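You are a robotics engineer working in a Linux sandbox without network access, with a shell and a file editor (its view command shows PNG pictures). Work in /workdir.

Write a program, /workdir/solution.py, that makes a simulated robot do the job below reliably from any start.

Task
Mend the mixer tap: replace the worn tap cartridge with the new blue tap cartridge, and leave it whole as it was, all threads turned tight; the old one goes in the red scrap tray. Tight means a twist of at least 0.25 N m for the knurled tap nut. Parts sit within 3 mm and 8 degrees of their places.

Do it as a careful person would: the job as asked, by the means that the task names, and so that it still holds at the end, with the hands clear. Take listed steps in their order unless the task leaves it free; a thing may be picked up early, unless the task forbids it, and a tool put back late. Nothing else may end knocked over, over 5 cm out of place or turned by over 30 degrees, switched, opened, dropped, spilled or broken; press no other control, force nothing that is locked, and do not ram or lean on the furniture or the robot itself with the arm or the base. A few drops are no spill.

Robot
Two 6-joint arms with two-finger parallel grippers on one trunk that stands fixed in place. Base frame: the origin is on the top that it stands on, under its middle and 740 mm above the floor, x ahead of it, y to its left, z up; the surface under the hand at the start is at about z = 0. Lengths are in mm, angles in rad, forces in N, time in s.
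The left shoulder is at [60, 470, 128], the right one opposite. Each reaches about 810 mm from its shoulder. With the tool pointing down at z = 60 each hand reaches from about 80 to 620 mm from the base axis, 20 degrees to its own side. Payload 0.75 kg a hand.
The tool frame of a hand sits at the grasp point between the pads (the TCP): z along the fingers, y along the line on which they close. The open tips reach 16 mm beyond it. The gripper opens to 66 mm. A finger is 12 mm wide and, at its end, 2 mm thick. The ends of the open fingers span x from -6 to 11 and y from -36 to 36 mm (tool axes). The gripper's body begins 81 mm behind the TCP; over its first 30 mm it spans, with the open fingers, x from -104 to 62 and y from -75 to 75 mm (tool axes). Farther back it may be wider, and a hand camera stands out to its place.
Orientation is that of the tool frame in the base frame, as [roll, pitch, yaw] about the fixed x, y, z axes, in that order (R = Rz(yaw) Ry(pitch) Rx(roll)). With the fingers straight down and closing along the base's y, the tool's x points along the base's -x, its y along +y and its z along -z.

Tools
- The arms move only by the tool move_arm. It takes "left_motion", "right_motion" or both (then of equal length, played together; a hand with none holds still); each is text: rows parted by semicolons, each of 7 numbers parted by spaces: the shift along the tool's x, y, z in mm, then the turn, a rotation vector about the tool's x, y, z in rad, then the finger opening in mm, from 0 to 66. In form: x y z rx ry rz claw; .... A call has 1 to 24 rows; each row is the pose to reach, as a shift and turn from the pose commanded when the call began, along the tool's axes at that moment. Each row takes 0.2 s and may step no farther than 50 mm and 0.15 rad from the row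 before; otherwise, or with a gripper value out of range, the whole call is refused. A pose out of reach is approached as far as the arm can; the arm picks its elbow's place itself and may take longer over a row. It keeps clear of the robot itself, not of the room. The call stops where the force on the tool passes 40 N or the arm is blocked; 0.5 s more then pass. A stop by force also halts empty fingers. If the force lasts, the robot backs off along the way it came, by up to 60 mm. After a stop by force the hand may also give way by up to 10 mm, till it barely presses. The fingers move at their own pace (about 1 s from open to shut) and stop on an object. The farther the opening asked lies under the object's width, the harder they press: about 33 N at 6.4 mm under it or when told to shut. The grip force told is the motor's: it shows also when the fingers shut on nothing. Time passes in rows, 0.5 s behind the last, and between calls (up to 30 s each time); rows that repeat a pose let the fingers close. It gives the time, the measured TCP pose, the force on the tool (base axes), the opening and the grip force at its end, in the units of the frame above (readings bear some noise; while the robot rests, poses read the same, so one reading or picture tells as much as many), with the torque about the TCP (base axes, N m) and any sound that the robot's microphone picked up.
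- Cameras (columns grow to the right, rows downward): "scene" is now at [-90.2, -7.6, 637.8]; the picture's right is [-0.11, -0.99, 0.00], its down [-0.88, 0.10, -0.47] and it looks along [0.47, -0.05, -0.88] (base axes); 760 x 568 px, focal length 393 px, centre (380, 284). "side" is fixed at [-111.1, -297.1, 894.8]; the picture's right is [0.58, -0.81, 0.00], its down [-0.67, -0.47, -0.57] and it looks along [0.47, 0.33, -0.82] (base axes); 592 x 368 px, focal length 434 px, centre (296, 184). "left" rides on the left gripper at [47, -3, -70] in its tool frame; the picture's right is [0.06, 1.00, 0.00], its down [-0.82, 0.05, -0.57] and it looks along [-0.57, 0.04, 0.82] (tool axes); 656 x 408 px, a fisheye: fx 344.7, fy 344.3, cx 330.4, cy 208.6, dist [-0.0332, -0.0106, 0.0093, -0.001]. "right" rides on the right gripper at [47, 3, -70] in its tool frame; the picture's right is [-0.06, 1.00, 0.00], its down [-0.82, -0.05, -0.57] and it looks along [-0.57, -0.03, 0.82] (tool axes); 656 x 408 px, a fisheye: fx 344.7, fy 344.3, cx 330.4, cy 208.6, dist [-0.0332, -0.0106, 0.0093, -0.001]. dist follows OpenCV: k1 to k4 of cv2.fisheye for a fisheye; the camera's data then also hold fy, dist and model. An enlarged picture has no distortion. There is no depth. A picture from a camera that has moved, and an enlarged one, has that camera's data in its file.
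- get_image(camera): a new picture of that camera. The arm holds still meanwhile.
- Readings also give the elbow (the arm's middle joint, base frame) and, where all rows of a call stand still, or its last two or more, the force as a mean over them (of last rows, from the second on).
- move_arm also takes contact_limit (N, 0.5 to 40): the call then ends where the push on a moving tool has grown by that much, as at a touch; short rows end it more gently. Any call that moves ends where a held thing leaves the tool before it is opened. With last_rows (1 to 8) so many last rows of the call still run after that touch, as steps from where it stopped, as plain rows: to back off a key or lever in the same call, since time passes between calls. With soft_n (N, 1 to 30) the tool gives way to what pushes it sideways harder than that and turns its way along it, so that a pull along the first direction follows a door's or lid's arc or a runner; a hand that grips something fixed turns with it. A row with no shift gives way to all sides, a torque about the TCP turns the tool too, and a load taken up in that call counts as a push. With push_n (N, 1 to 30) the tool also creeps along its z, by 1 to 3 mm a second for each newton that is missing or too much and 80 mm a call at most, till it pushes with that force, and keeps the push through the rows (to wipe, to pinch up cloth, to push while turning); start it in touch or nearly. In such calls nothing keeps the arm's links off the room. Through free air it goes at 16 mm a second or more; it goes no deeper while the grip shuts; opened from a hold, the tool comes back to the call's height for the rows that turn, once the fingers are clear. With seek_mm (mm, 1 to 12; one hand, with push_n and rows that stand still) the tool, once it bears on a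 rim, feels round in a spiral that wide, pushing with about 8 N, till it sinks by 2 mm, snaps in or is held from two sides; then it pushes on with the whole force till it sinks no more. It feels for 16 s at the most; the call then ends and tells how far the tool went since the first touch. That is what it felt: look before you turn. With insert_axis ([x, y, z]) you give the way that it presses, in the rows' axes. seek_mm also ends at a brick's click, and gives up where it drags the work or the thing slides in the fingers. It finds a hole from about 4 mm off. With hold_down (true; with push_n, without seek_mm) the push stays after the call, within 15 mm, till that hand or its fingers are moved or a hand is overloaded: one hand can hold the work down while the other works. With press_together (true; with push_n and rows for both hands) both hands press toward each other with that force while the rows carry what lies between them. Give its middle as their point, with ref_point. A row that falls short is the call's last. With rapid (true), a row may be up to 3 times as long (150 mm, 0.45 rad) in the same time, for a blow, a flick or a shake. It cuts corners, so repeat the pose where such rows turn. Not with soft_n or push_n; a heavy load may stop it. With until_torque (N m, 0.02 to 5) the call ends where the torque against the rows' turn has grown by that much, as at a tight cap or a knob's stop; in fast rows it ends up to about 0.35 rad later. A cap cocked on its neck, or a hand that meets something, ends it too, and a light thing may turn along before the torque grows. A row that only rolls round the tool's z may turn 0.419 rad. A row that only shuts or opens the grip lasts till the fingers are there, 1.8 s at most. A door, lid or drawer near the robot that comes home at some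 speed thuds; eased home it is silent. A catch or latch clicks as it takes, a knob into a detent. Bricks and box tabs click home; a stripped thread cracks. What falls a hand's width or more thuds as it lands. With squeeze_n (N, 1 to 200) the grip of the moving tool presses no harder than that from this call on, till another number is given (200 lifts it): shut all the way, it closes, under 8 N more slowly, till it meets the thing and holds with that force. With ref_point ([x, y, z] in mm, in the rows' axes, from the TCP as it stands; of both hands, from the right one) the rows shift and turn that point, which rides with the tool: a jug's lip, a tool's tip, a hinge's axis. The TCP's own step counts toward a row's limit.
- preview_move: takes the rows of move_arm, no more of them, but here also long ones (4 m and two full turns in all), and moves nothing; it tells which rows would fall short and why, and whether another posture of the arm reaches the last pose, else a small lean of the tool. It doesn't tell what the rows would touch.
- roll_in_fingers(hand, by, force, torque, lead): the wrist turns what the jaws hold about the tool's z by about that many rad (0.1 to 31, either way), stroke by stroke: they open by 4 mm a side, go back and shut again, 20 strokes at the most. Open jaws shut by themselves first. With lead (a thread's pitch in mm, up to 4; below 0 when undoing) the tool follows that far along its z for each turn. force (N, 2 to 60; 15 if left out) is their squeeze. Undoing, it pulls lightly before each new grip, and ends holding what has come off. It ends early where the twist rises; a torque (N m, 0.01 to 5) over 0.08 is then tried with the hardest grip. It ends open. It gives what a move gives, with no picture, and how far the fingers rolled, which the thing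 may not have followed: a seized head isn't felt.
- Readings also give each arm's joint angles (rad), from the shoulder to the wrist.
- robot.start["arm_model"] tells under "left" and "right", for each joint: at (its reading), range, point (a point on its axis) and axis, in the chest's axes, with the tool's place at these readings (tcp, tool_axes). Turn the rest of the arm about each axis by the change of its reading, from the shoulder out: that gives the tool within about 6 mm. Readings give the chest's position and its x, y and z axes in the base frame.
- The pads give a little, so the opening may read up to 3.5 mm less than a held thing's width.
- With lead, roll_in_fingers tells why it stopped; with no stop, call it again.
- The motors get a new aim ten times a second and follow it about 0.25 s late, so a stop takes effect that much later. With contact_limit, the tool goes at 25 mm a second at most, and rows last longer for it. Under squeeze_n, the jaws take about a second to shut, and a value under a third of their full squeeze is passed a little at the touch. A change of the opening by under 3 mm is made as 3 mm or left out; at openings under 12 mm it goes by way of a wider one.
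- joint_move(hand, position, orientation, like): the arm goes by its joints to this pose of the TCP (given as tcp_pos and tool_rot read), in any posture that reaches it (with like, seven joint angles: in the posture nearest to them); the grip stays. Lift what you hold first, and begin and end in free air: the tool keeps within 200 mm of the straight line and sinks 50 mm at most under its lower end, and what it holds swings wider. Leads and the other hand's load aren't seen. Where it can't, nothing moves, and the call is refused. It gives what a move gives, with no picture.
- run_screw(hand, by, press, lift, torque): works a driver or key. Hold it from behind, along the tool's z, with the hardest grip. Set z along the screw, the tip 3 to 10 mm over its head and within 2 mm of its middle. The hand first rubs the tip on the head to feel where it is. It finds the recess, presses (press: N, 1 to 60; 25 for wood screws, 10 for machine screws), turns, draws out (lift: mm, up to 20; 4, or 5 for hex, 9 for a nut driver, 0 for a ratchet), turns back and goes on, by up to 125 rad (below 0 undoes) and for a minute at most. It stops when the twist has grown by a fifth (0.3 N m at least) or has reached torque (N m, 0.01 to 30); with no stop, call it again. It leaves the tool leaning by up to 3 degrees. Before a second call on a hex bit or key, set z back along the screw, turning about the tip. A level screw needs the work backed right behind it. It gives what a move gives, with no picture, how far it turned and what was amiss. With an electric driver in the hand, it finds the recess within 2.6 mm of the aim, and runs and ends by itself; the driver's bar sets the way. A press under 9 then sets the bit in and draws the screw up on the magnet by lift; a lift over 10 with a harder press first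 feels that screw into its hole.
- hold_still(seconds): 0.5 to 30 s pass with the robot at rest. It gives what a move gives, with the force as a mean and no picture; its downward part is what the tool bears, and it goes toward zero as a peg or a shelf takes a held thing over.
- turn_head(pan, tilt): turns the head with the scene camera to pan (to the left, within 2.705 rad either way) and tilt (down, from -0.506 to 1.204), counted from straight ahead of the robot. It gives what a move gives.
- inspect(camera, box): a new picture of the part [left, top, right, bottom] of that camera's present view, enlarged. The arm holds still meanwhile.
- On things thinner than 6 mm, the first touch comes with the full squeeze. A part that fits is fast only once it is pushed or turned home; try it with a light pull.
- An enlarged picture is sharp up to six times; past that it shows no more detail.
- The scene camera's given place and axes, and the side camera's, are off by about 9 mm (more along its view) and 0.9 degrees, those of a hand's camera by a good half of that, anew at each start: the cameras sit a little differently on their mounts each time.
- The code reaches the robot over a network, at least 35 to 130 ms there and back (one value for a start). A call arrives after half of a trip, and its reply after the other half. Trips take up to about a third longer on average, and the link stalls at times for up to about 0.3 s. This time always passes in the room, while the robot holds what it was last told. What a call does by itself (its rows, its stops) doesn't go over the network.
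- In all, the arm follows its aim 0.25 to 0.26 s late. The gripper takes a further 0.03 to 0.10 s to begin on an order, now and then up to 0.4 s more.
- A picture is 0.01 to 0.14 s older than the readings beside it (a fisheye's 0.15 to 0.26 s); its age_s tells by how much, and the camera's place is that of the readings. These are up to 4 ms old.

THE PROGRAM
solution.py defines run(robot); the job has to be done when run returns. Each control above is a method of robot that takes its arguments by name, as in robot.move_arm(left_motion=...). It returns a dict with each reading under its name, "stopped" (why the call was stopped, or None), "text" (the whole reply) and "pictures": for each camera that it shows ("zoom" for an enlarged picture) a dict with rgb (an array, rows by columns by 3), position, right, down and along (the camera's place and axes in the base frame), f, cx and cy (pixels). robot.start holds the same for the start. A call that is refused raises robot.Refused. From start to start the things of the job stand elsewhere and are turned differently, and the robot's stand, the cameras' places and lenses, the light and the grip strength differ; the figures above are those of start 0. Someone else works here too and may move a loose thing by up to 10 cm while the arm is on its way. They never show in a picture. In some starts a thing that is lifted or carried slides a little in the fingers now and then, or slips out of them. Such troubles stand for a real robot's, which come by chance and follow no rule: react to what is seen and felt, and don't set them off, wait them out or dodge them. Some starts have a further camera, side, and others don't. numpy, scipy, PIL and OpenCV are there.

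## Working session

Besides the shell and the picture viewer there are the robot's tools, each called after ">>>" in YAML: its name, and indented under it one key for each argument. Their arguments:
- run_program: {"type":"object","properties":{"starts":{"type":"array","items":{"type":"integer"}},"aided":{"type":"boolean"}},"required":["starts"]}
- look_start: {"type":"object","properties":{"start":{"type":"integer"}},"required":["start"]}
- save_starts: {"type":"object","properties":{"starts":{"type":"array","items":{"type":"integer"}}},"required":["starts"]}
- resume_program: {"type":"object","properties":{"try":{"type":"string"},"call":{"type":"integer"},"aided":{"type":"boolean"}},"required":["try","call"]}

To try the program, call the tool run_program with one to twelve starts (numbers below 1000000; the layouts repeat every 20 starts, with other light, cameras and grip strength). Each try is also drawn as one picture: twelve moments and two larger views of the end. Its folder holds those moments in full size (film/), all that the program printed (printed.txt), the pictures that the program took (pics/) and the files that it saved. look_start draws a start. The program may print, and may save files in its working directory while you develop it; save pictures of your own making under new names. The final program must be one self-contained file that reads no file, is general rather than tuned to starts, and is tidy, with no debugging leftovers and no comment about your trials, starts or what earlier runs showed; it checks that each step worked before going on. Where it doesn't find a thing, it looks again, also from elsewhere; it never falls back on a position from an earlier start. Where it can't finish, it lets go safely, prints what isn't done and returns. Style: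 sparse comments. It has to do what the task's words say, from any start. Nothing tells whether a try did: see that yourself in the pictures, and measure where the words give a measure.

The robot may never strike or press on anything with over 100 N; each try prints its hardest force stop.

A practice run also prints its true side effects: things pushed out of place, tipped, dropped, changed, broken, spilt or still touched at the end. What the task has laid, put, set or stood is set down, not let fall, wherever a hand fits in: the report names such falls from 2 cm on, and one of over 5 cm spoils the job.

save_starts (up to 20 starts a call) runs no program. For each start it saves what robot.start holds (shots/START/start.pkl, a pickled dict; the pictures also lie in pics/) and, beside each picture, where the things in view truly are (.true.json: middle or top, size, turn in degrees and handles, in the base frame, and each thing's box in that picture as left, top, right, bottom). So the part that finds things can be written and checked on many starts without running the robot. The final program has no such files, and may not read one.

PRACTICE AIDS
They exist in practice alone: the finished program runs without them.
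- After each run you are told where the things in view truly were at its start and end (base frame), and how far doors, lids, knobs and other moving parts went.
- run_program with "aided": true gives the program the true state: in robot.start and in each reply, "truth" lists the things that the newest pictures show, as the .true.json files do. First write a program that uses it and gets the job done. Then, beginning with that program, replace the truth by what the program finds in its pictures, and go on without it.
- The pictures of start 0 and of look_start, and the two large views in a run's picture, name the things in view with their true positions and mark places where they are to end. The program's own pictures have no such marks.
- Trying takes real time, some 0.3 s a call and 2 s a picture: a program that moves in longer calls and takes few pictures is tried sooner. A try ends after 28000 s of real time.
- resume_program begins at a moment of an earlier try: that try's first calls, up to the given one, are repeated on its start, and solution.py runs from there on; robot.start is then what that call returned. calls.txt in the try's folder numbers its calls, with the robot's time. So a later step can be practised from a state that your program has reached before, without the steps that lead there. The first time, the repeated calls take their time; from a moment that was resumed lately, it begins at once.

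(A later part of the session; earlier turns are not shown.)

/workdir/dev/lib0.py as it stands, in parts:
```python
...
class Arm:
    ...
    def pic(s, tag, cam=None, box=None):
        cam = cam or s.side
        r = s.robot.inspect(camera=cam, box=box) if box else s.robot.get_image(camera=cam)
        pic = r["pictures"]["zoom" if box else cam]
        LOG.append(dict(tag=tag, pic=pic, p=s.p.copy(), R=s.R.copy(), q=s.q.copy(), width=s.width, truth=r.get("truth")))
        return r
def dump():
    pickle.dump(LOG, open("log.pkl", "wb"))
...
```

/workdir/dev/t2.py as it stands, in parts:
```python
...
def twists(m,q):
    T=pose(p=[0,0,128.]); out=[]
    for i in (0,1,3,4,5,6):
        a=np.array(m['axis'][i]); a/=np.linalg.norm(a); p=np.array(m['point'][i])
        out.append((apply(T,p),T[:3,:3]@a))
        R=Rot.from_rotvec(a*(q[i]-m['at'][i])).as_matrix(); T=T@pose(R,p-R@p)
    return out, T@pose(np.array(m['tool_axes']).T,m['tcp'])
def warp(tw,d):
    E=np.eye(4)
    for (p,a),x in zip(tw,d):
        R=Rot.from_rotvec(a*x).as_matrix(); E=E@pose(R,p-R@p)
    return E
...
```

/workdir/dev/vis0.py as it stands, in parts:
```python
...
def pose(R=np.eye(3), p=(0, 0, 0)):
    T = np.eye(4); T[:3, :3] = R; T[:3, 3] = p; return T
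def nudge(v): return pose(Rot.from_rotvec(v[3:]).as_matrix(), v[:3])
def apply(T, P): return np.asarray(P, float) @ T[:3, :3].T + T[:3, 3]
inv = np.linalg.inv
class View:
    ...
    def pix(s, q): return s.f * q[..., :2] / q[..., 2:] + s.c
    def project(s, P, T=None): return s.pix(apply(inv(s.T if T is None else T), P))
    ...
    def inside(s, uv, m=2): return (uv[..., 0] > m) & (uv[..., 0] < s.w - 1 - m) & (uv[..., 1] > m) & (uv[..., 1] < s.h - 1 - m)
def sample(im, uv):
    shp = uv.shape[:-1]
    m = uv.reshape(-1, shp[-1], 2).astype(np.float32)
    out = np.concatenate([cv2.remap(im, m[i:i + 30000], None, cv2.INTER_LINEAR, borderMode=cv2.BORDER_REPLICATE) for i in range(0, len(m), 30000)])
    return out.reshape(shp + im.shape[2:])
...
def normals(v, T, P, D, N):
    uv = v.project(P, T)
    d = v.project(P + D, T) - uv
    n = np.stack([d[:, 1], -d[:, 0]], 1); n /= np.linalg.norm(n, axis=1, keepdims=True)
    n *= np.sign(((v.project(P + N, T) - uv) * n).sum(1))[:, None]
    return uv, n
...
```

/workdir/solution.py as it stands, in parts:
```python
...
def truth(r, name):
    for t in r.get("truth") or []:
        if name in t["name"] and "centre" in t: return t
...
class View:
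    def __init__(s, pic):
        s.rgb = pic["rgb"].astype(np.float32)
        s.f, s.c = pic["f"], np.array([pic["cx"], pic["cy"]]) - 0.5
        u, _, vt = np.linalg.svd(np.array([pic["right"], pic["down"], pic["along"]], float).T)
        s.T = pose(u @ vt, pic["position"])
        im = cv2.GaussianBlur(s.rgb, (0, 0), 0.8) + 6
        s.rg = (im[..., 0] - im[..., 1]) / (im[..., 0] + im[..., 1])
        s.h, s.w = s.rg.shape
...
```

```bash
cd /workdir; cat > dev/t4.py <<'EOF'
import sys,pickle,time; sys.path.insert(0,'dev')
from vis0 import *; from mont import mont
np.set_printoptions(precision=2,suppress=True,linewidth=200)
def finger_model(w,m):
    # m: tip width, far slope, outer dx, outer dy, tip thickness, bx
    P,D,N=[],[],[]
    for sg in (-1,1):
        B=np.array([m[5],sg*w/2,16]); A=B+[m[0],0,0]; A2=A+[0,sg*m[4],0]
        for p0,d,n,t in ((B,np.array([1.,0,0]),[0,0,1],np.linspace(1.5,m[0]-1.5,10)),(B,np.array([-m[1],0,-1]),[-1,-sg,0],np.linspace(2,28,20)),(A2,np.array([m[2],sg*m[3],-1]),[0,0,1],np.linspace(1.5,14,12))):
            P.append(p0+t[:,None]*d); D.append(np.tile(d,(len(t),1))); N.append(np.tile(n,(len(t),1)))
    return np.vstack(P),np.vstack(D),np.vstack(N).astype(float)
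def dark_edges(v,uv,n,reach):
    g=np.log(cv2.GaussianBlur(v.rgb[...,1],(0,0),.7)+10)
    s=np.arange(-reach-3,reach+3.01,.5)
    tang=np.stack([-n[:,1],n[:,0]],1)
    pr=sum(sample(g,uv[:,None]+s[None,:,None]*n[:,None]+j*tang[:,None]) for j in (-2,0,2))/3
    gr=pr[:,8:-4]-pr[:,4:-8]
    k=gr.argmax(1); s0=s[6:-6][k]
    t=np.arange(-3,3.01,.5)
    d=sum(sample(v.rgb[...,1],uv[:,None]+(s0[:,None]+t)[...,None]*n[:,None]+j*tang[:,None]) for j in (-1,0,1))
    a,b=d[:,:2].mean(1,keepdims=True),d[:,-2:].mean(1,keepdims=True)
    s1=s0+((d-b)/np.minimum(a-b,-1))[:,2:-2].sum(1)*.5-2.25
    U=uv+s1[:,None]*n
    return U,(gr.max(1)>.15)&v.inside(U,4)
def fit(v,X0,w,m):
    P,D,N=finger_model(w,m)
    g=np.log(cv2.GaussianBlur(v.rgb[...,1],(0,0),2)+10)
    uv,n=normals(v,X0,P,D,N)
    a=np.arange(-9,9.1,.6); G=np.stack(np.meshgrid(a,a,np.arange(-10,10.1,1.2)),-1).reshape(-1,1,3)
    u=v.pix(apply(inv(X0),P)-G)
    sc=(np.clip(sample(g,u+3*n)-sample(g,u-3*n),-.3,.3)*v.inside(u)).mean(1)
    X=X0@pose(p=G[sc.argmax(),0])
    for reach in (8,4,2):
        uv,n=normals(v,X,P,D,N); U,ok=dark_edges(v,uv,n,reach)
        def res(x): 
            Tx=X@nudge(x); return np.r_[((v.project(P,Tx)-U)*n).sum(1)[ok], Rot.from_matrix(Tx[:3,:3]@X0[:3,:3].T).as_rotvec()/.006]
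        o=least_squares(res,np.zeros(6),loss='soft_l1',f_scale=.5,x_scale=[1,1,1,.01,.01,.01]); X=X@nudge(o.x)
    return X,U,n,ok,np.median(abs(o.fun))
m=np.array([10,.185,.24,.3,1.3,0.3])
data={}
for it in range(2):
  for run in ['003_start1','004_start8','004_start11','004_start18']:
    L=pickle.load(open(f'runs/{run}/log.pkl','rb')); data[run]=[]
    for e in L:
        if e['tag'] in ('fz','fz40','fz16','fz66','c66z','c50z','c30z','c14z'):
            v=View(e['pic']); X0=inv(pose(e['R'],e['p']))@v.T
            X,U,n,ok,r=fit(v,X0,e['width'],m)
            if it: print(run,e['tag'],e['width'],X0[:3,3],X[:3,3],np.degrees(Rot.from_matrix(X[:3,:3]@X0[:3,:3].T).as_rotvec()),ok.sum(),round(r,2))
            data[run].append((v,X0,X,e['width'],U,n,ok))
  def res(x):
    out=[]; mm=np.r_[x[:5],m[5]]
    for i,run in enumerate(data):
        X=data[run][0][2]@nudge(x[5+6*i:11+6*i])
        for v,X0,_,w,U,n,ok in data[run]:
            P,_,_=finger_model(w,mm); out.append(((v.project(P,X)-U)*n).sum(1)[ok])
        out.append(Rot.from_matrix(X[:3,:3]@data[run][0][1][:3,:3].T).as_rotvec()/.005)
    return np.concatenate(out)
  o=least_squares(res,np.r_[m[:5],np.zeros(24)],loss='soft_l1',f_scale=.3,x_scale='jac'); m[:5]=o.x[:5]; print(np.round(m,3).tolist(),np.median(abs(o.fun)))
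XX={}
for i,run in enumerate(data):
    X=data[run][0][2]@nudge(o.x[5+6*i:11+6*i]); X0=data[run][0][1]; XX[run]=X
    print(run,X0[:3,3],X[:3,3],np.degrees(Rot.from_matrix(X[:3,:3]@X0[:3,:3].T).as_rotvec()))
pickle.dump(XX,open('dev/XX.pkl','wb'))
EOF
python3 dev/t4.py
```

```text
[10.025, 0.164, 0.227, 0.375, 1.449, 0.3] 0.2700361713667133
003_start1 c66z 66.0 [ 47.88   3.73 -69.42] [ 45.47   1.79 -67.61] [-0.14 -1.48 -0.24] 83 0.26
003_start1 c50z 49.9 [ 47.98   3.97 -69.42] [ 42.69   1.86 -68.45] [-0.22  0.46 -0.2 ] 84 0.44
003_start1 c30z 30.0 [ 47.98   3.87 -69.41] [ 43.27   5.51 -67.64] [ 1.75 -0.09  0.84] 72 0.68
003_start1 c14z 13.9 [ 47.8    3.78 -69.51] [ 44.02   2.12 -68.09] [-0.1  -0.59  0.02] 57 0.26
004_start8 fz 65.9 [ 48.16   3.71 -69.68] [ 54.81   4.75 -70.91] [-0.29  0.29 -0.34] 84 0.14
004_start8 fz40 40.0 [ 48.33   3.73 -69.76] [ 53.06   6.53 -70.95] [0.49 1.35 0.12] 81 1.08
004_start8 fz16 16.0 [ 48.23   3.88 -69.86] [ 49.4    9.15 -67.63] [ 2.8   2.65 -0.05] 58 0.43
004_start8 fz66 65.9 [ 48.42   3.67 -69.77] [ 54.84   4.73 -70.89] [-0.32  0.31 -0.37] 84 0.19
004_start11 fz 66.0 [ 46.99   3.87 -69.82] [ 47.01   3.5  -68.98] [-0.99 -0.16  0.44] 83 0.16
004_start11 fz40 40.0 [ 46.98   3.77 -69.82] [ 46.42  -0.06 -69.31] [-2.82  0.29 -0.51] 77 0.28
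004_start11 fz16 16.1 [ 47.08   3.76 -69.82] [ 46.76   2.76 -69.93] [-1.41  0.21  0.23] 65 0.38
004_start11 fz66 66.0 [ 47.08   3.76 -69.72] [ 46.98   3.46 -68.98] [-0.95 -0.11  0.47] 83 0.16
004_start18 fz 66.0 [ 49.09   2.42 -68.2 ] [ 45.65   2.78 -73.87] [-0.77 -0.7   0.03] 84 0.12
004_start18 fz40 40.0 [ 49.13   2.17 -67.81] [ 39.29   2.42 -75.96] [-0.89  3.59 -0.01] 82 0.76
004_start18 fz16 16.0 [ 49.13   2.17 -67.71] [ 43.04  10.15 -70.74] [3.24 0.15 2.39] 60 0.57
004_start18 fz66 65.7 [ 49.23   1.87 -67.9 ] [ 45.61   2.74 -73.9 ] [-0.72 -0.61  0.08] 84 0.12
[9.976, 0.164, 0.223, 0.389, 1.558, 0.3] 0.2614249206112104
003_start1 [ 47.88   3.73 -69.42] [ 44.56   2.07 -67.9 ] [-0.01 -0.87 -0.15]
004_start8 [ 48.16   3.71 -69.68] [ 54.85   5.33 -70.82] [-0.04  0.24 -0.16]
004_start11 [ 46.99   3.87 -69.82] [ 46.87   3.27 -69.11] [-1.12 -0.07  0.4 ]
004_start18 [ 49.09   2.42 -68.2 ] [ 45.33   3.07 -74.01] [-0.63 -0.51  0.11]
```

```bash
cd /workdir; cat > dev/t5.py <<'EOF'
import sys,pickle,time; sys.path.insert(0,'dev')
from vis0 import *; from mont import mont
from t2 import twists,warp
src=open('dev/t4.py').read().split("m=np.array([10")[0]; exec(src)
def pinhole(pic,f=500):
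    K=np.array([[pic['f'],0,pic['cx']-.5],[0,pic['fy'],pic['cy']-.5],[0,0,1]]); Kn=np.array([[f,0,327.5],[0,f,269.5],[0,0,1.]])
    mx,my=cv2.fisheye.initUndistortRectifyMap(K,np.array(pic['dist'],float),np.eye(3),Kn,(656,540),cv2.CV_32FC1)
    return dict(pic,rgb=cv2.remap(pic['rgb'],mx,my,cv2.INTER_CUBIC),f=f,cx=328,cy=270)
m=np.array([10,.164,.223,.389,1.55,0.3])
items=[]
for run in ['003_start1','004_start8','004_start11','004_start18']:
    for e in pickle.load(open(f'runs/{run}/log.pkl','rb')):
        if e['tag'] in ('fz66','c66z'):
            v=View(e['pic']); items.append((run,v,inv(pose(e['R'],e['p']))@v.T,e['width']))
for i in range(20):
    s=pickle.load(open(f'shots/{i}/start.pkl','rb'))
    for side in ('left','right'):
        v=View(pinhole(s['pictures'][side])); T=pose(Rot.from_euler('xyz',s[side+'_tool_rot']).as_matrix(),s[side+'_tcp_pos'])
        items.append((f'{i}{side}',v,inv(T)@v.T,s[side+'_grip_width']))
for it in range(2):
    data=[]
    for name,v,X0,w in items:
        X,U,n,ok,r=fit(v,X0,w,m)
        if r<0.3 and ok.sum()>75: data.append((name,v,X0,X,w,U,n,ok))
    def res(x):
        out=[]; mm=np.r_[x[:5],m[5]]
        for i,(name,v,X0,X,w,U,n,ok) in enumerate(data):
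            X=X@nudge(x[5+6*i:11+6*i]); P,_,_=finger_model(w,mm); out.append(((v.project(P,X)-U)*n).sum(1)[ok])
            out.append(Rot.from_matrix(X[:3,:3]@X0[:3,:3].T).as_rotvec()/.01)
        return np.concatenate(out)
    o=least_squares(res,np.r_[m[:5],np.zeros(6*len(data))],loss='soft_l1',f_scale=.3,x_scale='jac',max_nfev=15); m[:5]=o.x[:5]; print(len(data),np.round(m,3).tolist(),np.median(abs(o.fun)))
E=[];XX={}
for i,(name,v,X0,X,w,U,n,ok) in enumerate(data):
    X=X@nudge(o.x[5+6*i:11+6*i]); XX[name]=X
    E.append(np.r_[X[:3,3]-X0[:3,3],np.degrees(Rot.from_matrix(X[:3,:3]@X0[:3,:3].T).as_rotvec())])
    if i<4: print(name,E[-1])
E=np.array(E[4:]); print('mean',E.mean(0),'sd',E.std(0),'max',abs(E).max(0))
allo=pickle.load(open('dev/obs2.pkl','rb'))
for run in allo:
    mdl=pickle.load(open(f'runs/{run}/model.pkl','rb'))['right']
    obs=[o for o in allo[run] if o['tag'][0]=='y']
    def res(x,raw=False):
        out=[]
        for o in obs:
            tw,_=twists(mdl,o['q'])
            A=nudge(np.r_[x[8:11],0,0,0])@warp(tw,x[:6])@o['tool']; B=o['T']@inv(nudge([x[6],x[7],0,x[11],x[12],0])@XX[run])
            out.append(np.r_[B[:3,3]-A[:3,3],np.degrees(Rot.from_matrix(B[:3,:3]@A[:3,:3].T).as_rotvec())*[3,3,.3]])
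        return np.r_[np.concatenate(out),x[:6]/0.05,x[8:11]/3]
    o=least_squares(res,np.zeros(13),loss='soft_l1',f_scale=.5,x_scale='jac'); print(run,'gauge',o.x[6:8],np.degrees(o.x[11:]),np.median(abs(o.fun)))
EOF
time python3 dev/t5.py
```

```text
37 [10.207, 0.166, 0.253, 0.264, 0.775, 0.3] 0.15644946511352303
38 [10.221, 0.167, 0.249, 0.284, 0.682, 0.3] 0.15519515733058137
003_start1 [-2.57 -1.87  1.78 -0.11 -1.37 -0.21]
004_start8 [ 6.08  1.21 -1.37 -0.29  0.45 -0.27]
004_start11 [-0.3  -0.19  0.68 -0.92  0.02  0.53]
004_start18 [-3.79  0.94 -6.01 -0.7  -0.48  0.11]
mean [ 1.6  -0.05 -0.14 -0.19 -0.11 -0.09] sd [3.31 2.09 4.23 0.48 0.62 0.38] max [8.43 5.69 9.69 1.36 1.49 0.75]
004_start8 gauge [-2.08 -0.78] [ 0.63 -0.34] 0.34484647505337973
004_start11 gauge [-1.82 -0.47] [0.35 0.66] 0.2871564359848975
004_start18 gauge [-1.99 -0.92] [0.2  0.63] 0.3204012699616048
real	0m33.008s
user	0m32.466s
sys	0m2.082s
```

```bash
cd /workdir; mkdir -p src; cat > src/a_geom.py <<'EOF'
"""Mend the mixer tap: strip it, swap the cartridge, build it up again."""
import cv2
import numpy as np
from scipy.optimize import least_squares
from scipy.spatial.transform import Rotation

inv = np.linalg.inv
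norm = np.linalg.norm
DOWN = np.diag([-1.0, 1.0, -1.0])
UP = np.array([0.0, 0.0, 1.0])


class Trouble(Exception):
    pass


# ---------------------------------------------------------------- geometry

def turn(vector):
    return Rotation.from_rotvec(vector).as_matrix()


def rotvec(R):
    return Rotation.from_matrix(R).as_rotvec()


def pose(R=np.eye(3), p=(0, 0, 0)):
    T = np.eye(4)
    T[:3, :3], T[:3, 3] = R, p
    return T


def shift(x=0.0, y=0.0, z=0.0):
    return pose(p=(x, y, z))


def nudge(v):
    return pose(turn(v[3:6]), v[:3])


def upright(p, yaw=0.0):
    return pose(turn(yaw * UP), p)


def downward(p, yaw=0.0):
    return pose(turn(yaw * UP) @ DOWN, p)


def apply(T, points):
    return np.asarray(points, float) @ T[:3, :3].T + T[:3, 3]


def gap(A, B):
    """Shift and turn from pose A to pose B, in the outer frame's axes."""
    return np.r_[B[:3, 3] - A[:3, 3], rotvec(B[:3, :3] @ A[:3, :3].T)]


def blend(A, B, t):
    d = gap(A, B) * t
    return pose(turn(d[3:]) @ A[:3, :3], A[:3, 3] + d[:3])


def wrap(a):
    return (a + np.pi) % (2 * np.pi) - np.pi


def unit(v):
    return v / norm(v, axis=-1, keepdims=True)


EOF
cat > src/b_view.py <<'EOF'
# ---------------------------------------------------------------- pictures

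class View:
    """An undistorted picture; T is the camera's pose in the frame one works in."""

    def __init__(self, picture):
        self.rgb = picture["rgb"].astype(np.float32)
        self.f = picture["f"]
        self.c = np.array([picture["cx"], picture["cy"]]) - 0.5
        u, _, vt = np.linalg.svd(np.array([picture[k] for k in ("right", "down", "along")], float).T)
        self.T = pose(u @ vt, picture["position"])
        self.h, self.w = self.rgb.shape[:2]
        r, g, b = np.moveaxis(cv2.GaussianBlur(self.rgb, (0, 0), 0.8) + 6, -1, 0)
        self.rg, self.gb, self.light = (r - g) / (r + g), (g - b) / (g + b), g

    def pix(self, q):
        return self.f * q[..., :2] / np.maximum(q[..., 2:], 1.0) + self.c

    def project(self, points, T=None):
        return self.pix(apply(inv(self.T if T is None else T), points))

    def on_plane(self, uv, z):
        uv = np.asarray(uv, float)
        d = np.concatenate([(uv - self.c) / self.f, np.ones(uv.shape[:-1] + (1,))], -1) @ self.T[:3, :3].T
        return self.T[:3, 3] + d * (z - self.T[2, 3]) / d[..., 2:]

    def shows(self, uv, margin=2):
        return (uv > margin).all(-1) & (uv < np.array([self.w, self.h]) - 1 - margin).all(-1)

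    def normals(self, T, points, along, outward):
        uv = self.project(points, T)
        d = self.project(points + 0.2 * along, T) - uv
        n = unit(np.stack([d[:, 1], -d[:, 0]], 1))
        flip = ((self.project(points + 0.2 * outward, T) - uv) * n).sum(1) < 0
        return uv, np.where(flip[:, None], -n, n)


def sample(image, uv):
    grid = uv.reshape(-1, uv.shape[-2], 2).astype(np.float32)
    parts = [cv2.remap(image, grid[i:i + 30000], None, cv2.INTER_LINEAR, borderMode=cv2.BORDER_REPLICATE)
             for i in range(0, len(grid), 30000)]
    return np.concatenate(parts).reshape(uv.shape[:-1] + image.shape[2:])


def profiles(image, uv, n, steps):
    """Values along each normal, averaged over a strip three pixels wide."""
    side = np.stack([-n[:, 1], n[:, 0]], 1)[:, None]
    line = uv[:, None] + steps[..., None] * n[:, None]
    return sum(sample(image, line + j * side) for j in (-1, 0, 1)) / 3


def edge_middle(image, uv, n):
    """Moves points that lie near a step edge onto it, to a fraction of a pixel."""
    d = profiles(image, uv, n, np.arange(-3, 3.1, 0.5))
    a, b = d[:, :2].mean(1, keepdims=True), d[:, -2:].mean(1, keepdims=True)
    part = (d - b) / np.where(abs(a - b) < 1e-3, 1e-3, a - b)
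    return uv + np.clip(part[:, 2:-2].sum(1) * 0.5 - 2.25, -2, 2)[:, None] * n


def solve(residuals, size=6, soft=0.3):
    scale = np.array([1, 1, 1, 0.005, 0.005, 0.005])[:size]
    return least_squares(residuals, np.zeros(size), loss="soft_l1", f_scale=soft, x_scale=scale, max_nfev=30)


# ---------------------------------------------------------------- camera mount

def finger_outline(width):
    """Points, directions and outer sides of the open fingers' edges, in the tool frame."""
    points, along, outward = [], [], []
    for side in (-1, 1):
        far = np.array([-1.55, side * width / 2, 16])
        near = far + [10.2, side * 0.68, 0]
        for start, d, n, t in ((far, [1, 0, 0], [0, 0, 1], np.linspace(1.5, 8.7, 10)),
                               (far, [-0.167, 0, -1], [-1, -side, 0], np.linspace(2, 28, 20)),
                               (near, [0.249, side * 0.284, -1], [0, 0, 1], np.linspace(1.5, 14, 12))):
            points += list(start + t[:, None] * d)
            along += [d] * len(t)
            outward += [n] * len(t)
    return np.array(points), np.array(along, float), np.array(outward, float)


def fit_mount(view, given, width):
    """The hand camera's true pose in the tool frame, from the fingers in its picture."""
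    P, D, N = finger_outline(width)
    grey = np.log(view.light + 4)
    soft = cv2.GaussianBlur(grey, (0, 0), 2)
    _, n = view.normals(given, P, D, N)
    a = np.arange(-11, 11.1, 0.7)
    grid = np.stack(np.meshgrid(a, a, np.arange(-13, 13.1, 1.3)), -1).reshape(-1, 1, 3)
    uv = view.pix(apply(inv(given), P) - grid)
    score = np.clip(sample(soft, uv + 3 * n) - sample(soft, uv - 3 * n), -0.3, 0.3) * view.shows(uv)
    X = given @ pose(p=grid[score.mean(1).argmax(), 0])
    for reach in (8, 4, 2):
        uv, n = view.normals(X, P, D, N)
        steps = np.arange(-reach - 1, reach + 1.1, 0.5)
        values = profiles(grey, uv, n, steps)
        rise = values[:, 4:] - values[:, :-4]
        seen = edge_middle(view.rgb[..., 1].copy(), uv + steps[2:-2][rise.argmax(1), None] * n, n)
        ok = (rise.max(1) > 0.12) & view.shows(seen, 4)

        def residuals(x):
            moved = X @ nudge(x)
            return np.r_[((view.project(P, moved) - seen) * n).sum(1)[ok], gap(given, moved)[3:] / 0.004]

        fit = solve(residuals)
        X = X @ nudge(fit.x)
    return X if (abs(fit.fun[:-3]) < 0.8).sum() > 0.75 * len(P) else None


# ---------------------------------------------------------------- the tap's board

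BOARD = np.array([70.0, 75.0, 20.0])
SCREWS = np.array([[x, y, 20.6] for x in (-58, 58) for y in (-63, 63)])


def board_outline(eye, count):
    points, outward = [], []
    for k in (0, 1):
        for side in (-1, 1):
            p, n = np.zeros((count, 3)), np.zeros((count, 3))
            p[:, k], n[:, k] = side * BOARD[k], side
            p[:, 1 - k] = np.linspace(-0.94, 0.94, count) * BOARD[1 - k]
            p[:, 2] = 1.2 if side * eye[k] > BOARD[k] else BOARD[2] - 1
            points.append(p)
            outward.append(n)
    return np.vstack(points), np.cross(np.vstack(outward), UP), np.vstack(outward)


def search_board(view, T, span, mat):
    P, _, N = board_outline(T[:3, 3], 16)
    wood = cv2.GaussianBlur(((view.rg > mat + 0.16) & (view.rg < mat + 0.37)).astype(np.float32), (0, 0), 2.5)
    green = cv2.GaussianBlur((view.rg < mat + 0.06).astype(np.float32), (0, 0), 2.5)
    lean = np.radians(np.arange(-span, span + 0.1, 0.8))
    spin = np.radians(np.arange(-0.8 * span, 0.8 * span + 0.1, 1.6))
    turns = turn(np.stack(np.meshgrid(lean, lean, spin), -1).reshape(-1, 3)) @ T[:3, :3]
    best = (-1.0, T)
    for dz in np.linspace(-1.5, 1.5, 5) * span:
        eye = T[:3, 3] + dz * UP
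        inner, outer = (view.pix((P + s * N - eye) @ turns) for s in (-4, 4))
        score = (sample(wood, inner) * sample(green, outer) * view.shows(outer)).mean(1)
        if score.max() > best[0]:
            best = (score.max(), pose(turns[score.argmax()], eye))
    return best[1]


def find_screws(view, T):
    a = np.arange(-8, 8.01, 0.25)
    grid = np.stack(np.meshgrid(a, a, [0.0]), -1)[:, :, 0]
    r = norm(grid, axis=-1)
    points, seen = [], []
    for screw in SCREWS:
        uv = view.project(screw + grid, T)
        colour = sample(view.rgb, uv) + 6
        warm = (colour[..., 0] - colour[..., 2]) / (colour[..., 0] + colour[..., 2])
        ring, core = warm[(r > 6.5) & (r < 8)], np.median(warm[r < 1.5])
        if view.shows(uv).all() and ring.std() < 0.03 and np.median(ring) - core > 0.1:
            weight = np.clip(2 * (np.median(ring) - warm) / (np.median(ring) - core) - 0.5, 0, 1) * (r < 6.5)
            points.append(screw)
            seen.append(view.project(screw + (grid * weight[..., None]).sum((0, 1)) / weight.sum(), T))
    return np.reshape(points, (-1, 3)), np.reshape(seen, (-1, 2))


def fit_board(view, guess, span):
    """The camera's pose in the tap's frame and its information matrix, or None."""
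    mat = np.percentile(view.rg, 10)
    T = search_board(view, guess, span, mat)
    contrast = view.rgb[..., 0] - view.rgb[..., 1]
    for reach in (12, 6, 3, 2):
        P, D, N = board_outline(T[:3, 3], 40)
        uv, n = view.normals(T, P, D, N)
        steps = np.arange(-reach - 3, reach + 3.1, 0.5)
        v = profiles(view.rg, uv, n, steps) - mat
        fall = (v[:, 4:-8] - v[:, 8:-4]) * ((v[:, :-12] > 0.15) & (v[:, :-12] < 0.38) & (v[:, 12:] < 0.07))
        seen = edge_middle(contrast, uv + steps[6:-6][fall.argmax(1), None] * n, n)
        ok = (fall.max(1) > 0.05) & view.shows(seen, 5)
        if ok.sum() < 40:
            return None
        screws, spots = find_screws(view, T) if reach < 4 else (SCREWS[:0], seen[:0])

        def residuals(x):
            moved = T @ nudge(x)
            return np.r_[((view.project(P, moved) - seen) * n).sum(1)[ok],
                         2 * (view.project(screws, moved) - spots).ravel(), gap(guess, moved)[:3] / 200]

        fit = solve(residuals)
        T = T @ nudge(fit.x)
    good = abs(fit.fun[:ok.sum()]) < 0.5
    sides = np.bincount(np.flatnonzero(ok)[good] // 40, minlength=4)
    if good.sum() < 55 or good.mean() < 0.75 or np.sort(sides)[1] < 8:
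        return None
    return T, fit.jac.T @ fit.jac / 0.4 ** 2


EOF
cat > src/c_arm.py <<'EOF'
# ---------------------------------------------------------------- the arm

class Arm:
    """One arm. T is its tool's true pose: the reading, corrected by what its camera has seen."""

    JOINTS = (0, 1, 3, 4, 5, 6)

    def __init__(self, robot, side):
        self.robot, self.side = robot, side
        self.model = robot.start["arm_model"][side]
        self.chest = pose(np.array(robot.start["chest axes"], float).T, robot.start["chest position"])
        self.mount = None
        self.sightings = []
        self.errors = np.zeros(10)
        self.note(robot.start)
        self.claw = min(66.0, round(self.width))

    def note(self, reply):
        get = lambda name: reply[f"{self.side}_{name}"]
        self.reply = reply
        self.read = pose(Rotation.from_euler("xyz", get("tool_rot")).as_matrix(), get("tcp_pos"))
        self.q = np.array(get("joint angles"), float)
        self.force, self.torque = np.array(get("wrist_force")), np.array(get("wrist_torque"))
        self.width, self.grip = get("grip_width"), get("grip_force")
        self.T = self.corrected(self.read, self.axes(self.q), self.errors)
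        return reply

    def axes(self, q):
        T, out = self.chest, []
        for i in self.JOINTS:
            axis, point = unit(np.array(self.model["axis"][i], float)), np.array(self.model["point"][i], float)
            out.append((apply(T, point), T[:3, :3] @ axis))
            R = turn(axis * (q[i] - self.model["at"][i]))
            T = T @ pose(R, point - R @ point)
        return out

    @staticmethod
    def corrected(read, axes, errors):
        E = upright(errors[6:9], errors[9])
        for (point, axis), angle in zip(axes, errors):
            R = turn(axis * angle)
            E = E @ pose(R, point - R @ point)
        return E @ read

    def learn(self, camera, information):
        """Refits the joints' offsets to the camera poses seen so far; the newest counts most."""
        self.sightings = self.sightings[-7:] + [(self.read, self.axes(self.q), camera, np.linalg.cholesky(information).T)]
        prior = np.array([0.03] * 6 + [10, 10, 4, 0.02])
        drift = np.array([1.5] * 3 + [0.006] * 3)

        def residuals(errors):
            out = [errors / prior]
            for age, (read, axes, seen, root) in enumerate(self.sightings[::-1]):
                E = inv(seen) @ self.corrected(read, axes, errors) @ self.mount
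                e = np.r_[E[:3, 3], rotvec(E[:3, :3])]
                out.append(e / drift / 2 if age else root @ e)
            return np.concatenate(out)

        self.errors = least_squares(residuals, self.errors, x_scale=prior, max_nfev=8).x
        self.note(self.reply)

    def play(self, rows, **options):
        text = "; ".join(" ".join(f"{v:.4f}" for v in row) for row in rows)
        return self.note(self.robot.move_arm(**{f"{self.side}_motion": text}, **options))

    def row(self, target):
        E = inv(self.T) @ target
        return [*E[:3, 3], *rotvec(E[:3, :3]), self.claw]

    def glide(self, *targets, step=30.0, rest=0, **options):
        """Through the poses in straight lines, easing in and out."""
        corners = [self.T, *targets]
        legs = [max(norm(d[:3]) / step, norm(d[3:]) / 0.12, 1e-6) for d in map(gap, corners, corners[1:])]
        ends = np.r_[0, np.cumsum(legs)]
        ramp = [0.35, 0.7] if ends[-1] > 2.5 else []
        paces = np.array(ramp + [1.0] * int(np.ceil(ends[-1] - 2 * sum(ramp))) + ramp[::-1])
        path = []
        for s in np.cumsum(paces) / paces.sum() * ends[-1]:
            k = min(np.searchsorted(ends, s) - 1, len(legs) - 1)
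            path.append(blend(corners[k], corners[k + 1], (s - ends[k]) / legs[k]))
        path += path[-1:] * rest
        start = self.T
        while path:
            count = len(path) if len(path) <= 24 else 16
            part, path = path[:count], path[count:]
            self.play([self.row(self.T @ inv(start) @ T) for T in part], **options)
            start = part[-1]
            if self.reply["stopped"]:
                return False
        return True

    def settle(self, target, within=0.8, tries=5):
        """Corrects by the readings until the tool rests at the target."""
        for _ in range(tries):
            d = gap(self.T, target)
            if norm(d[:3] * [1, 1, 0.4]) < within and norm(d[3:]) < 0.012 * within:
                return True
            if not self.glide(blend(self.T, target, 1.0 if norm(d[:3]) > 6 else 0.8), step=15):
                return False
        return False

    def fingers(self, opening, rest=0, **options):
        self.claw = opening
        return self.play([[0] * 6 + [opening]] * (1 + rest), **options)

    def picture(self, box):
        view = View(self.robot.inspect(camera=self.side, box=box)["pictures"]["zoom"])
        if self.mount is not None:
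            view.T = self.T @ self.mount
        return view

    def calibrate(self):
        view = self.picture([170, 80, 490, 280])
        self.mount = fit_mount(view, inv(self.read) @ view.T, self.width)
        return self.mount is not None


EOF
cat > dev/spy.py <<'EOF'
# ---- development only
import pickle, json, time, traceback
np.set_printoptions(precision=2, suppress=True, linewidth=220)
_LOGF = None
def say(*a):
    global _LOGF
    if _LOGF is None: _LOGF = open("log.txt", "w")
    print(*a, file=_LOGF, flush=True)
class Spy:
    def __init__(s, robot):
        s.r, s.start, s.Refused, s.n, s.calls, s.pics, s.tag, s.arm = robot, robot.start, robot.Refused, 0, [], [], "", None
        s.truth = {t["name"]: t for t in robot.start.get("truth") or [] if "centre" in t}
    def __getattr__(s, name):
        def call(**kw):
            r = getattr(s.r, name)(**kw)
            s.n += 1
            for t in r.get("truth") or []:
                if "centre" in t: s.truth[t["name"]] = t
            s.calls.append((name, kw, {k: v for k, v in r.items() if k != "pictures"}))
            for k, p in r.get("pictures", {}).items():
                a = s.arm
                s.pics.append(dict(tag=f"{s.n}{s.tag}", n=s.n, cam=kw.get("camera"), pic=p, truth=r.get("truth"), T=a and a.T, read=a and a.read, q=a and a.q, mount=a and a.mount, width=a and a.width))
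            if "right_tcp_pos" in r:
                extra = [l for l in r["text"].split("\n") if not l.startswith(("left_", "right_", "chest", "head", "time", "right joints", "left joints", "stops so"))]
                opts = {k: v for k, v in kw.items() if not k.endswith("motion")}
                mo = kw.get("right_motion") or kw.get("left_motion") or ""
                last = np.array(mo.split(";")[-1].split(), float) if mo else ""
                say(f"  #{s.n} t={r['time']} {name[:6]} {mo.count(';') + 1 if mo else ''} {last} {opts or ''} p={r['right_tcp_pos']} w={r['right_grip_width']} g={r['right_grip_force']} F={r['right_wrist_force']} T={r['right_wrist_torque']} {' | '.join(extra)}")
            return r
        return call
    def dump(s):
        pickle.dump(s.pics, open("log.pkl", "wb")); pickle.dump((s.start.get("arm_model"), s.calls), open("calls.pkl", "wb"))
    def show(s, *names):
        for k, t in s.truth.items():
            if not names or any(n in k for n in names): say("   truth", k, t["centre"], t["size"], "yaw", t["yaw"], "tilt", t["tilt"], t["foot_top_z"])
EOF
cat > dev/exp.py <<'EOF'
BOX = [110, 0, 550, 240]
def setup(robot, tap=None):
    spy = Spy(robot)
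    left = Arm(spy, "left")
    if left.T[1, 3] < 350: left.glide(downward([300, 420, 330]))
    arm = Arm(spy, "right"); spy.arm = arm
    if spy.calls: arm.note(spy.calls[-1][2])
    tap = np.array(spy.truth["chrome dome"]["centre"]) * [1, 1, 0] if tap is None else tap
    return spy, arm, upright(tap)
def sight(arm, tap, span=3):
    view = arm.picture(BOX)
    got = fit_board(view, inv(tap) @ view.T, span)
    if got is None:
        say("   board not found"); return view
    before = arm.T
    arm.learn(tap @ got[0], got[1])
    d = gap(before, arm.T); e = gap(tap @ DOWN4, arm.T)
    say("   sight: jump", d[:3], np.degrees(d[3:]), "tool in tap", e[:3], np.degrees(e[3:]))
    view.T = arm.T @ arm.mount
    return view
DOWN4 = pose(DOWN)
def scene(spy, p, half=45):
    pic = spy.start["pictures"]["scene"] if "scene" in spy.start.get("pictures", {}) else spy.get_image(camera="scene")["pictures"]["scene"]
    u, v = View(pic).project(p)
    spy.inspect(camera="scene", box=[int(u - half * 1.33), int(v - half), int(u + half * 1.33), int(v + half)])
def put(arm, spy, spot, z):
    arm.glide(downward([*spot, arm.T[2, 3]])); arm.glide(downward([*spot, z + 15])); arm.settle(downward([*spot, z + 15]), 1.5)
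    arm.glide(downward([*spot, z - 12]), step=4, contact_limit=6); say("   touch", arm.T[:3, 3])
EOF
cat > dev/e3.py <<'EOF'
def run(robot):
    spy, arm, tap = setup(robot)
    try:
        t = tap[:3, 3]
        at = lambda z, x=0: downward(t + [x, 0, z])
        arm.glide(downward([200, -250, 300])); say("calib", arm.calibrate(), arm.mount)
        arm.glide(at(300, -20)); sight(arm, tap, 10)
        arm.glide(at(235)); arm.settle(at(235)); sight(arm, tap); arm.settle(at(235))
        arm.fingers(48)
        arm.glide(at(183), step=12); arm.settle(at(183)); sight(arm, tap); scene(spy, t + [0, 0, 170])
        arm.fingers(0, 1); sight(arm, tap)
        for i in range(6):
            arm.glide(arm.T @ shift(z=-4)); say("   z", arm.T[:3, 3])
        arm.glide(at(245)); sight(arm, tap); scene(spy, t + [0, 0, 190]); spy.show()
        put(arm, spy, [330, -330], 17); arm.picture(BOX); arm.fingers(50); arm.glide(arm.T @ shift(z=-60)); arm.picture(BOX); spy.show("lever")
        arm.glide(downward([330, -330, 230]), at(230)); arm.fingers(66); arm.settle(at(230)); sight(arm, tap); arm.settle(at(230))
        arm.glide(at(185), step=12); arm.settle(at(185)); sight(arm, tap); arm.settle(at(185))
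        arm.glide(at(150), step=12); arm.settle(at(150)); sight(arm, tap)
        arm.fingers(0, 1); sight(arm, tap)
        for i in range(6):
            arm.glide(arm.T @ shift(z=-4)); say("   z", arm.T[:3, 3])
        arm.glide(at(255), step=15); sight(arm, tap); scene(spy, t + [0, 0, 170]); spy.show()
        put(arm, spy, [220, -350], 50); arm.picture(BOX); arm.fingers(66); arm.glide(arm.T @ shift(z=-60)); arm.picture(BOX); spy.show("dome")
        arm.glide(downward([220, -350, 230]), at(215)); arm.settle(at(215)); sight(arm, tap); arm.picture([230, 0, 430, 200]); scene(spy, t + [0, 0, 140], 30); spy.show()
    except Exception:
        print(traceback.format_exc())
    spy.dump()
EOF
cat src/a_geom.py src/b_view.py src/c_arm.py dev/spy.py dev/exp.py dev/e3.py > solution.py
```

```text
(no output)
```

>>> run_program:
  starts: [0]
  aided: true

```text
start 0: the program ran to its end; ended at 88 s after 98 calls; force stops 0; side effects: none; picture: runs/005_start0/film.png
truly, at the start (base frame, mm): blue tap cartridge middle [213.0, -172.0, 40.0], turned -172.0 degrees; chrome dome middle [350.0, -150.0, 131.0], turned -90.0 degrees; mixer lever middle [315.0, -150.0, 178.0], turned -90.0 degrees; red scrap tray top [320.0, 180.0, 4.0], turned -90.0 degrees; red scrap tray middle [320.0, 180.0, 13.0], turned -90.0 degrees
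truly, at the end (base frame, mm): blue tap cartridge middle [213.0, -172.0, 40.0], turned -172.0 degrees; knurled tap nut middle [350.0, -150.0, 130.0], turned -90.0 degrees; hot limit ring middle [350.0, -150.0, 148.0], turned -90.0 degrees; chrome dome middle [217.0, -344.0, 35.0], turned -90.0 degrees; mixer lever middle [293.0, -329.0, 7.0], turned -90.0 degrees; worn tap cartridge middle [348.0, -150.0, 140.0], turned -90.0 degrees; red scrap tray top [320.0, 180.0, 4.0], turned -90.0 degrees; mixer tap leaflet middle [592.0, -28.0, 133.0], turned -107.0 degrees; red scrap tray middle [320.0, 180.0, 13.0], turned -90.0 degrees
```

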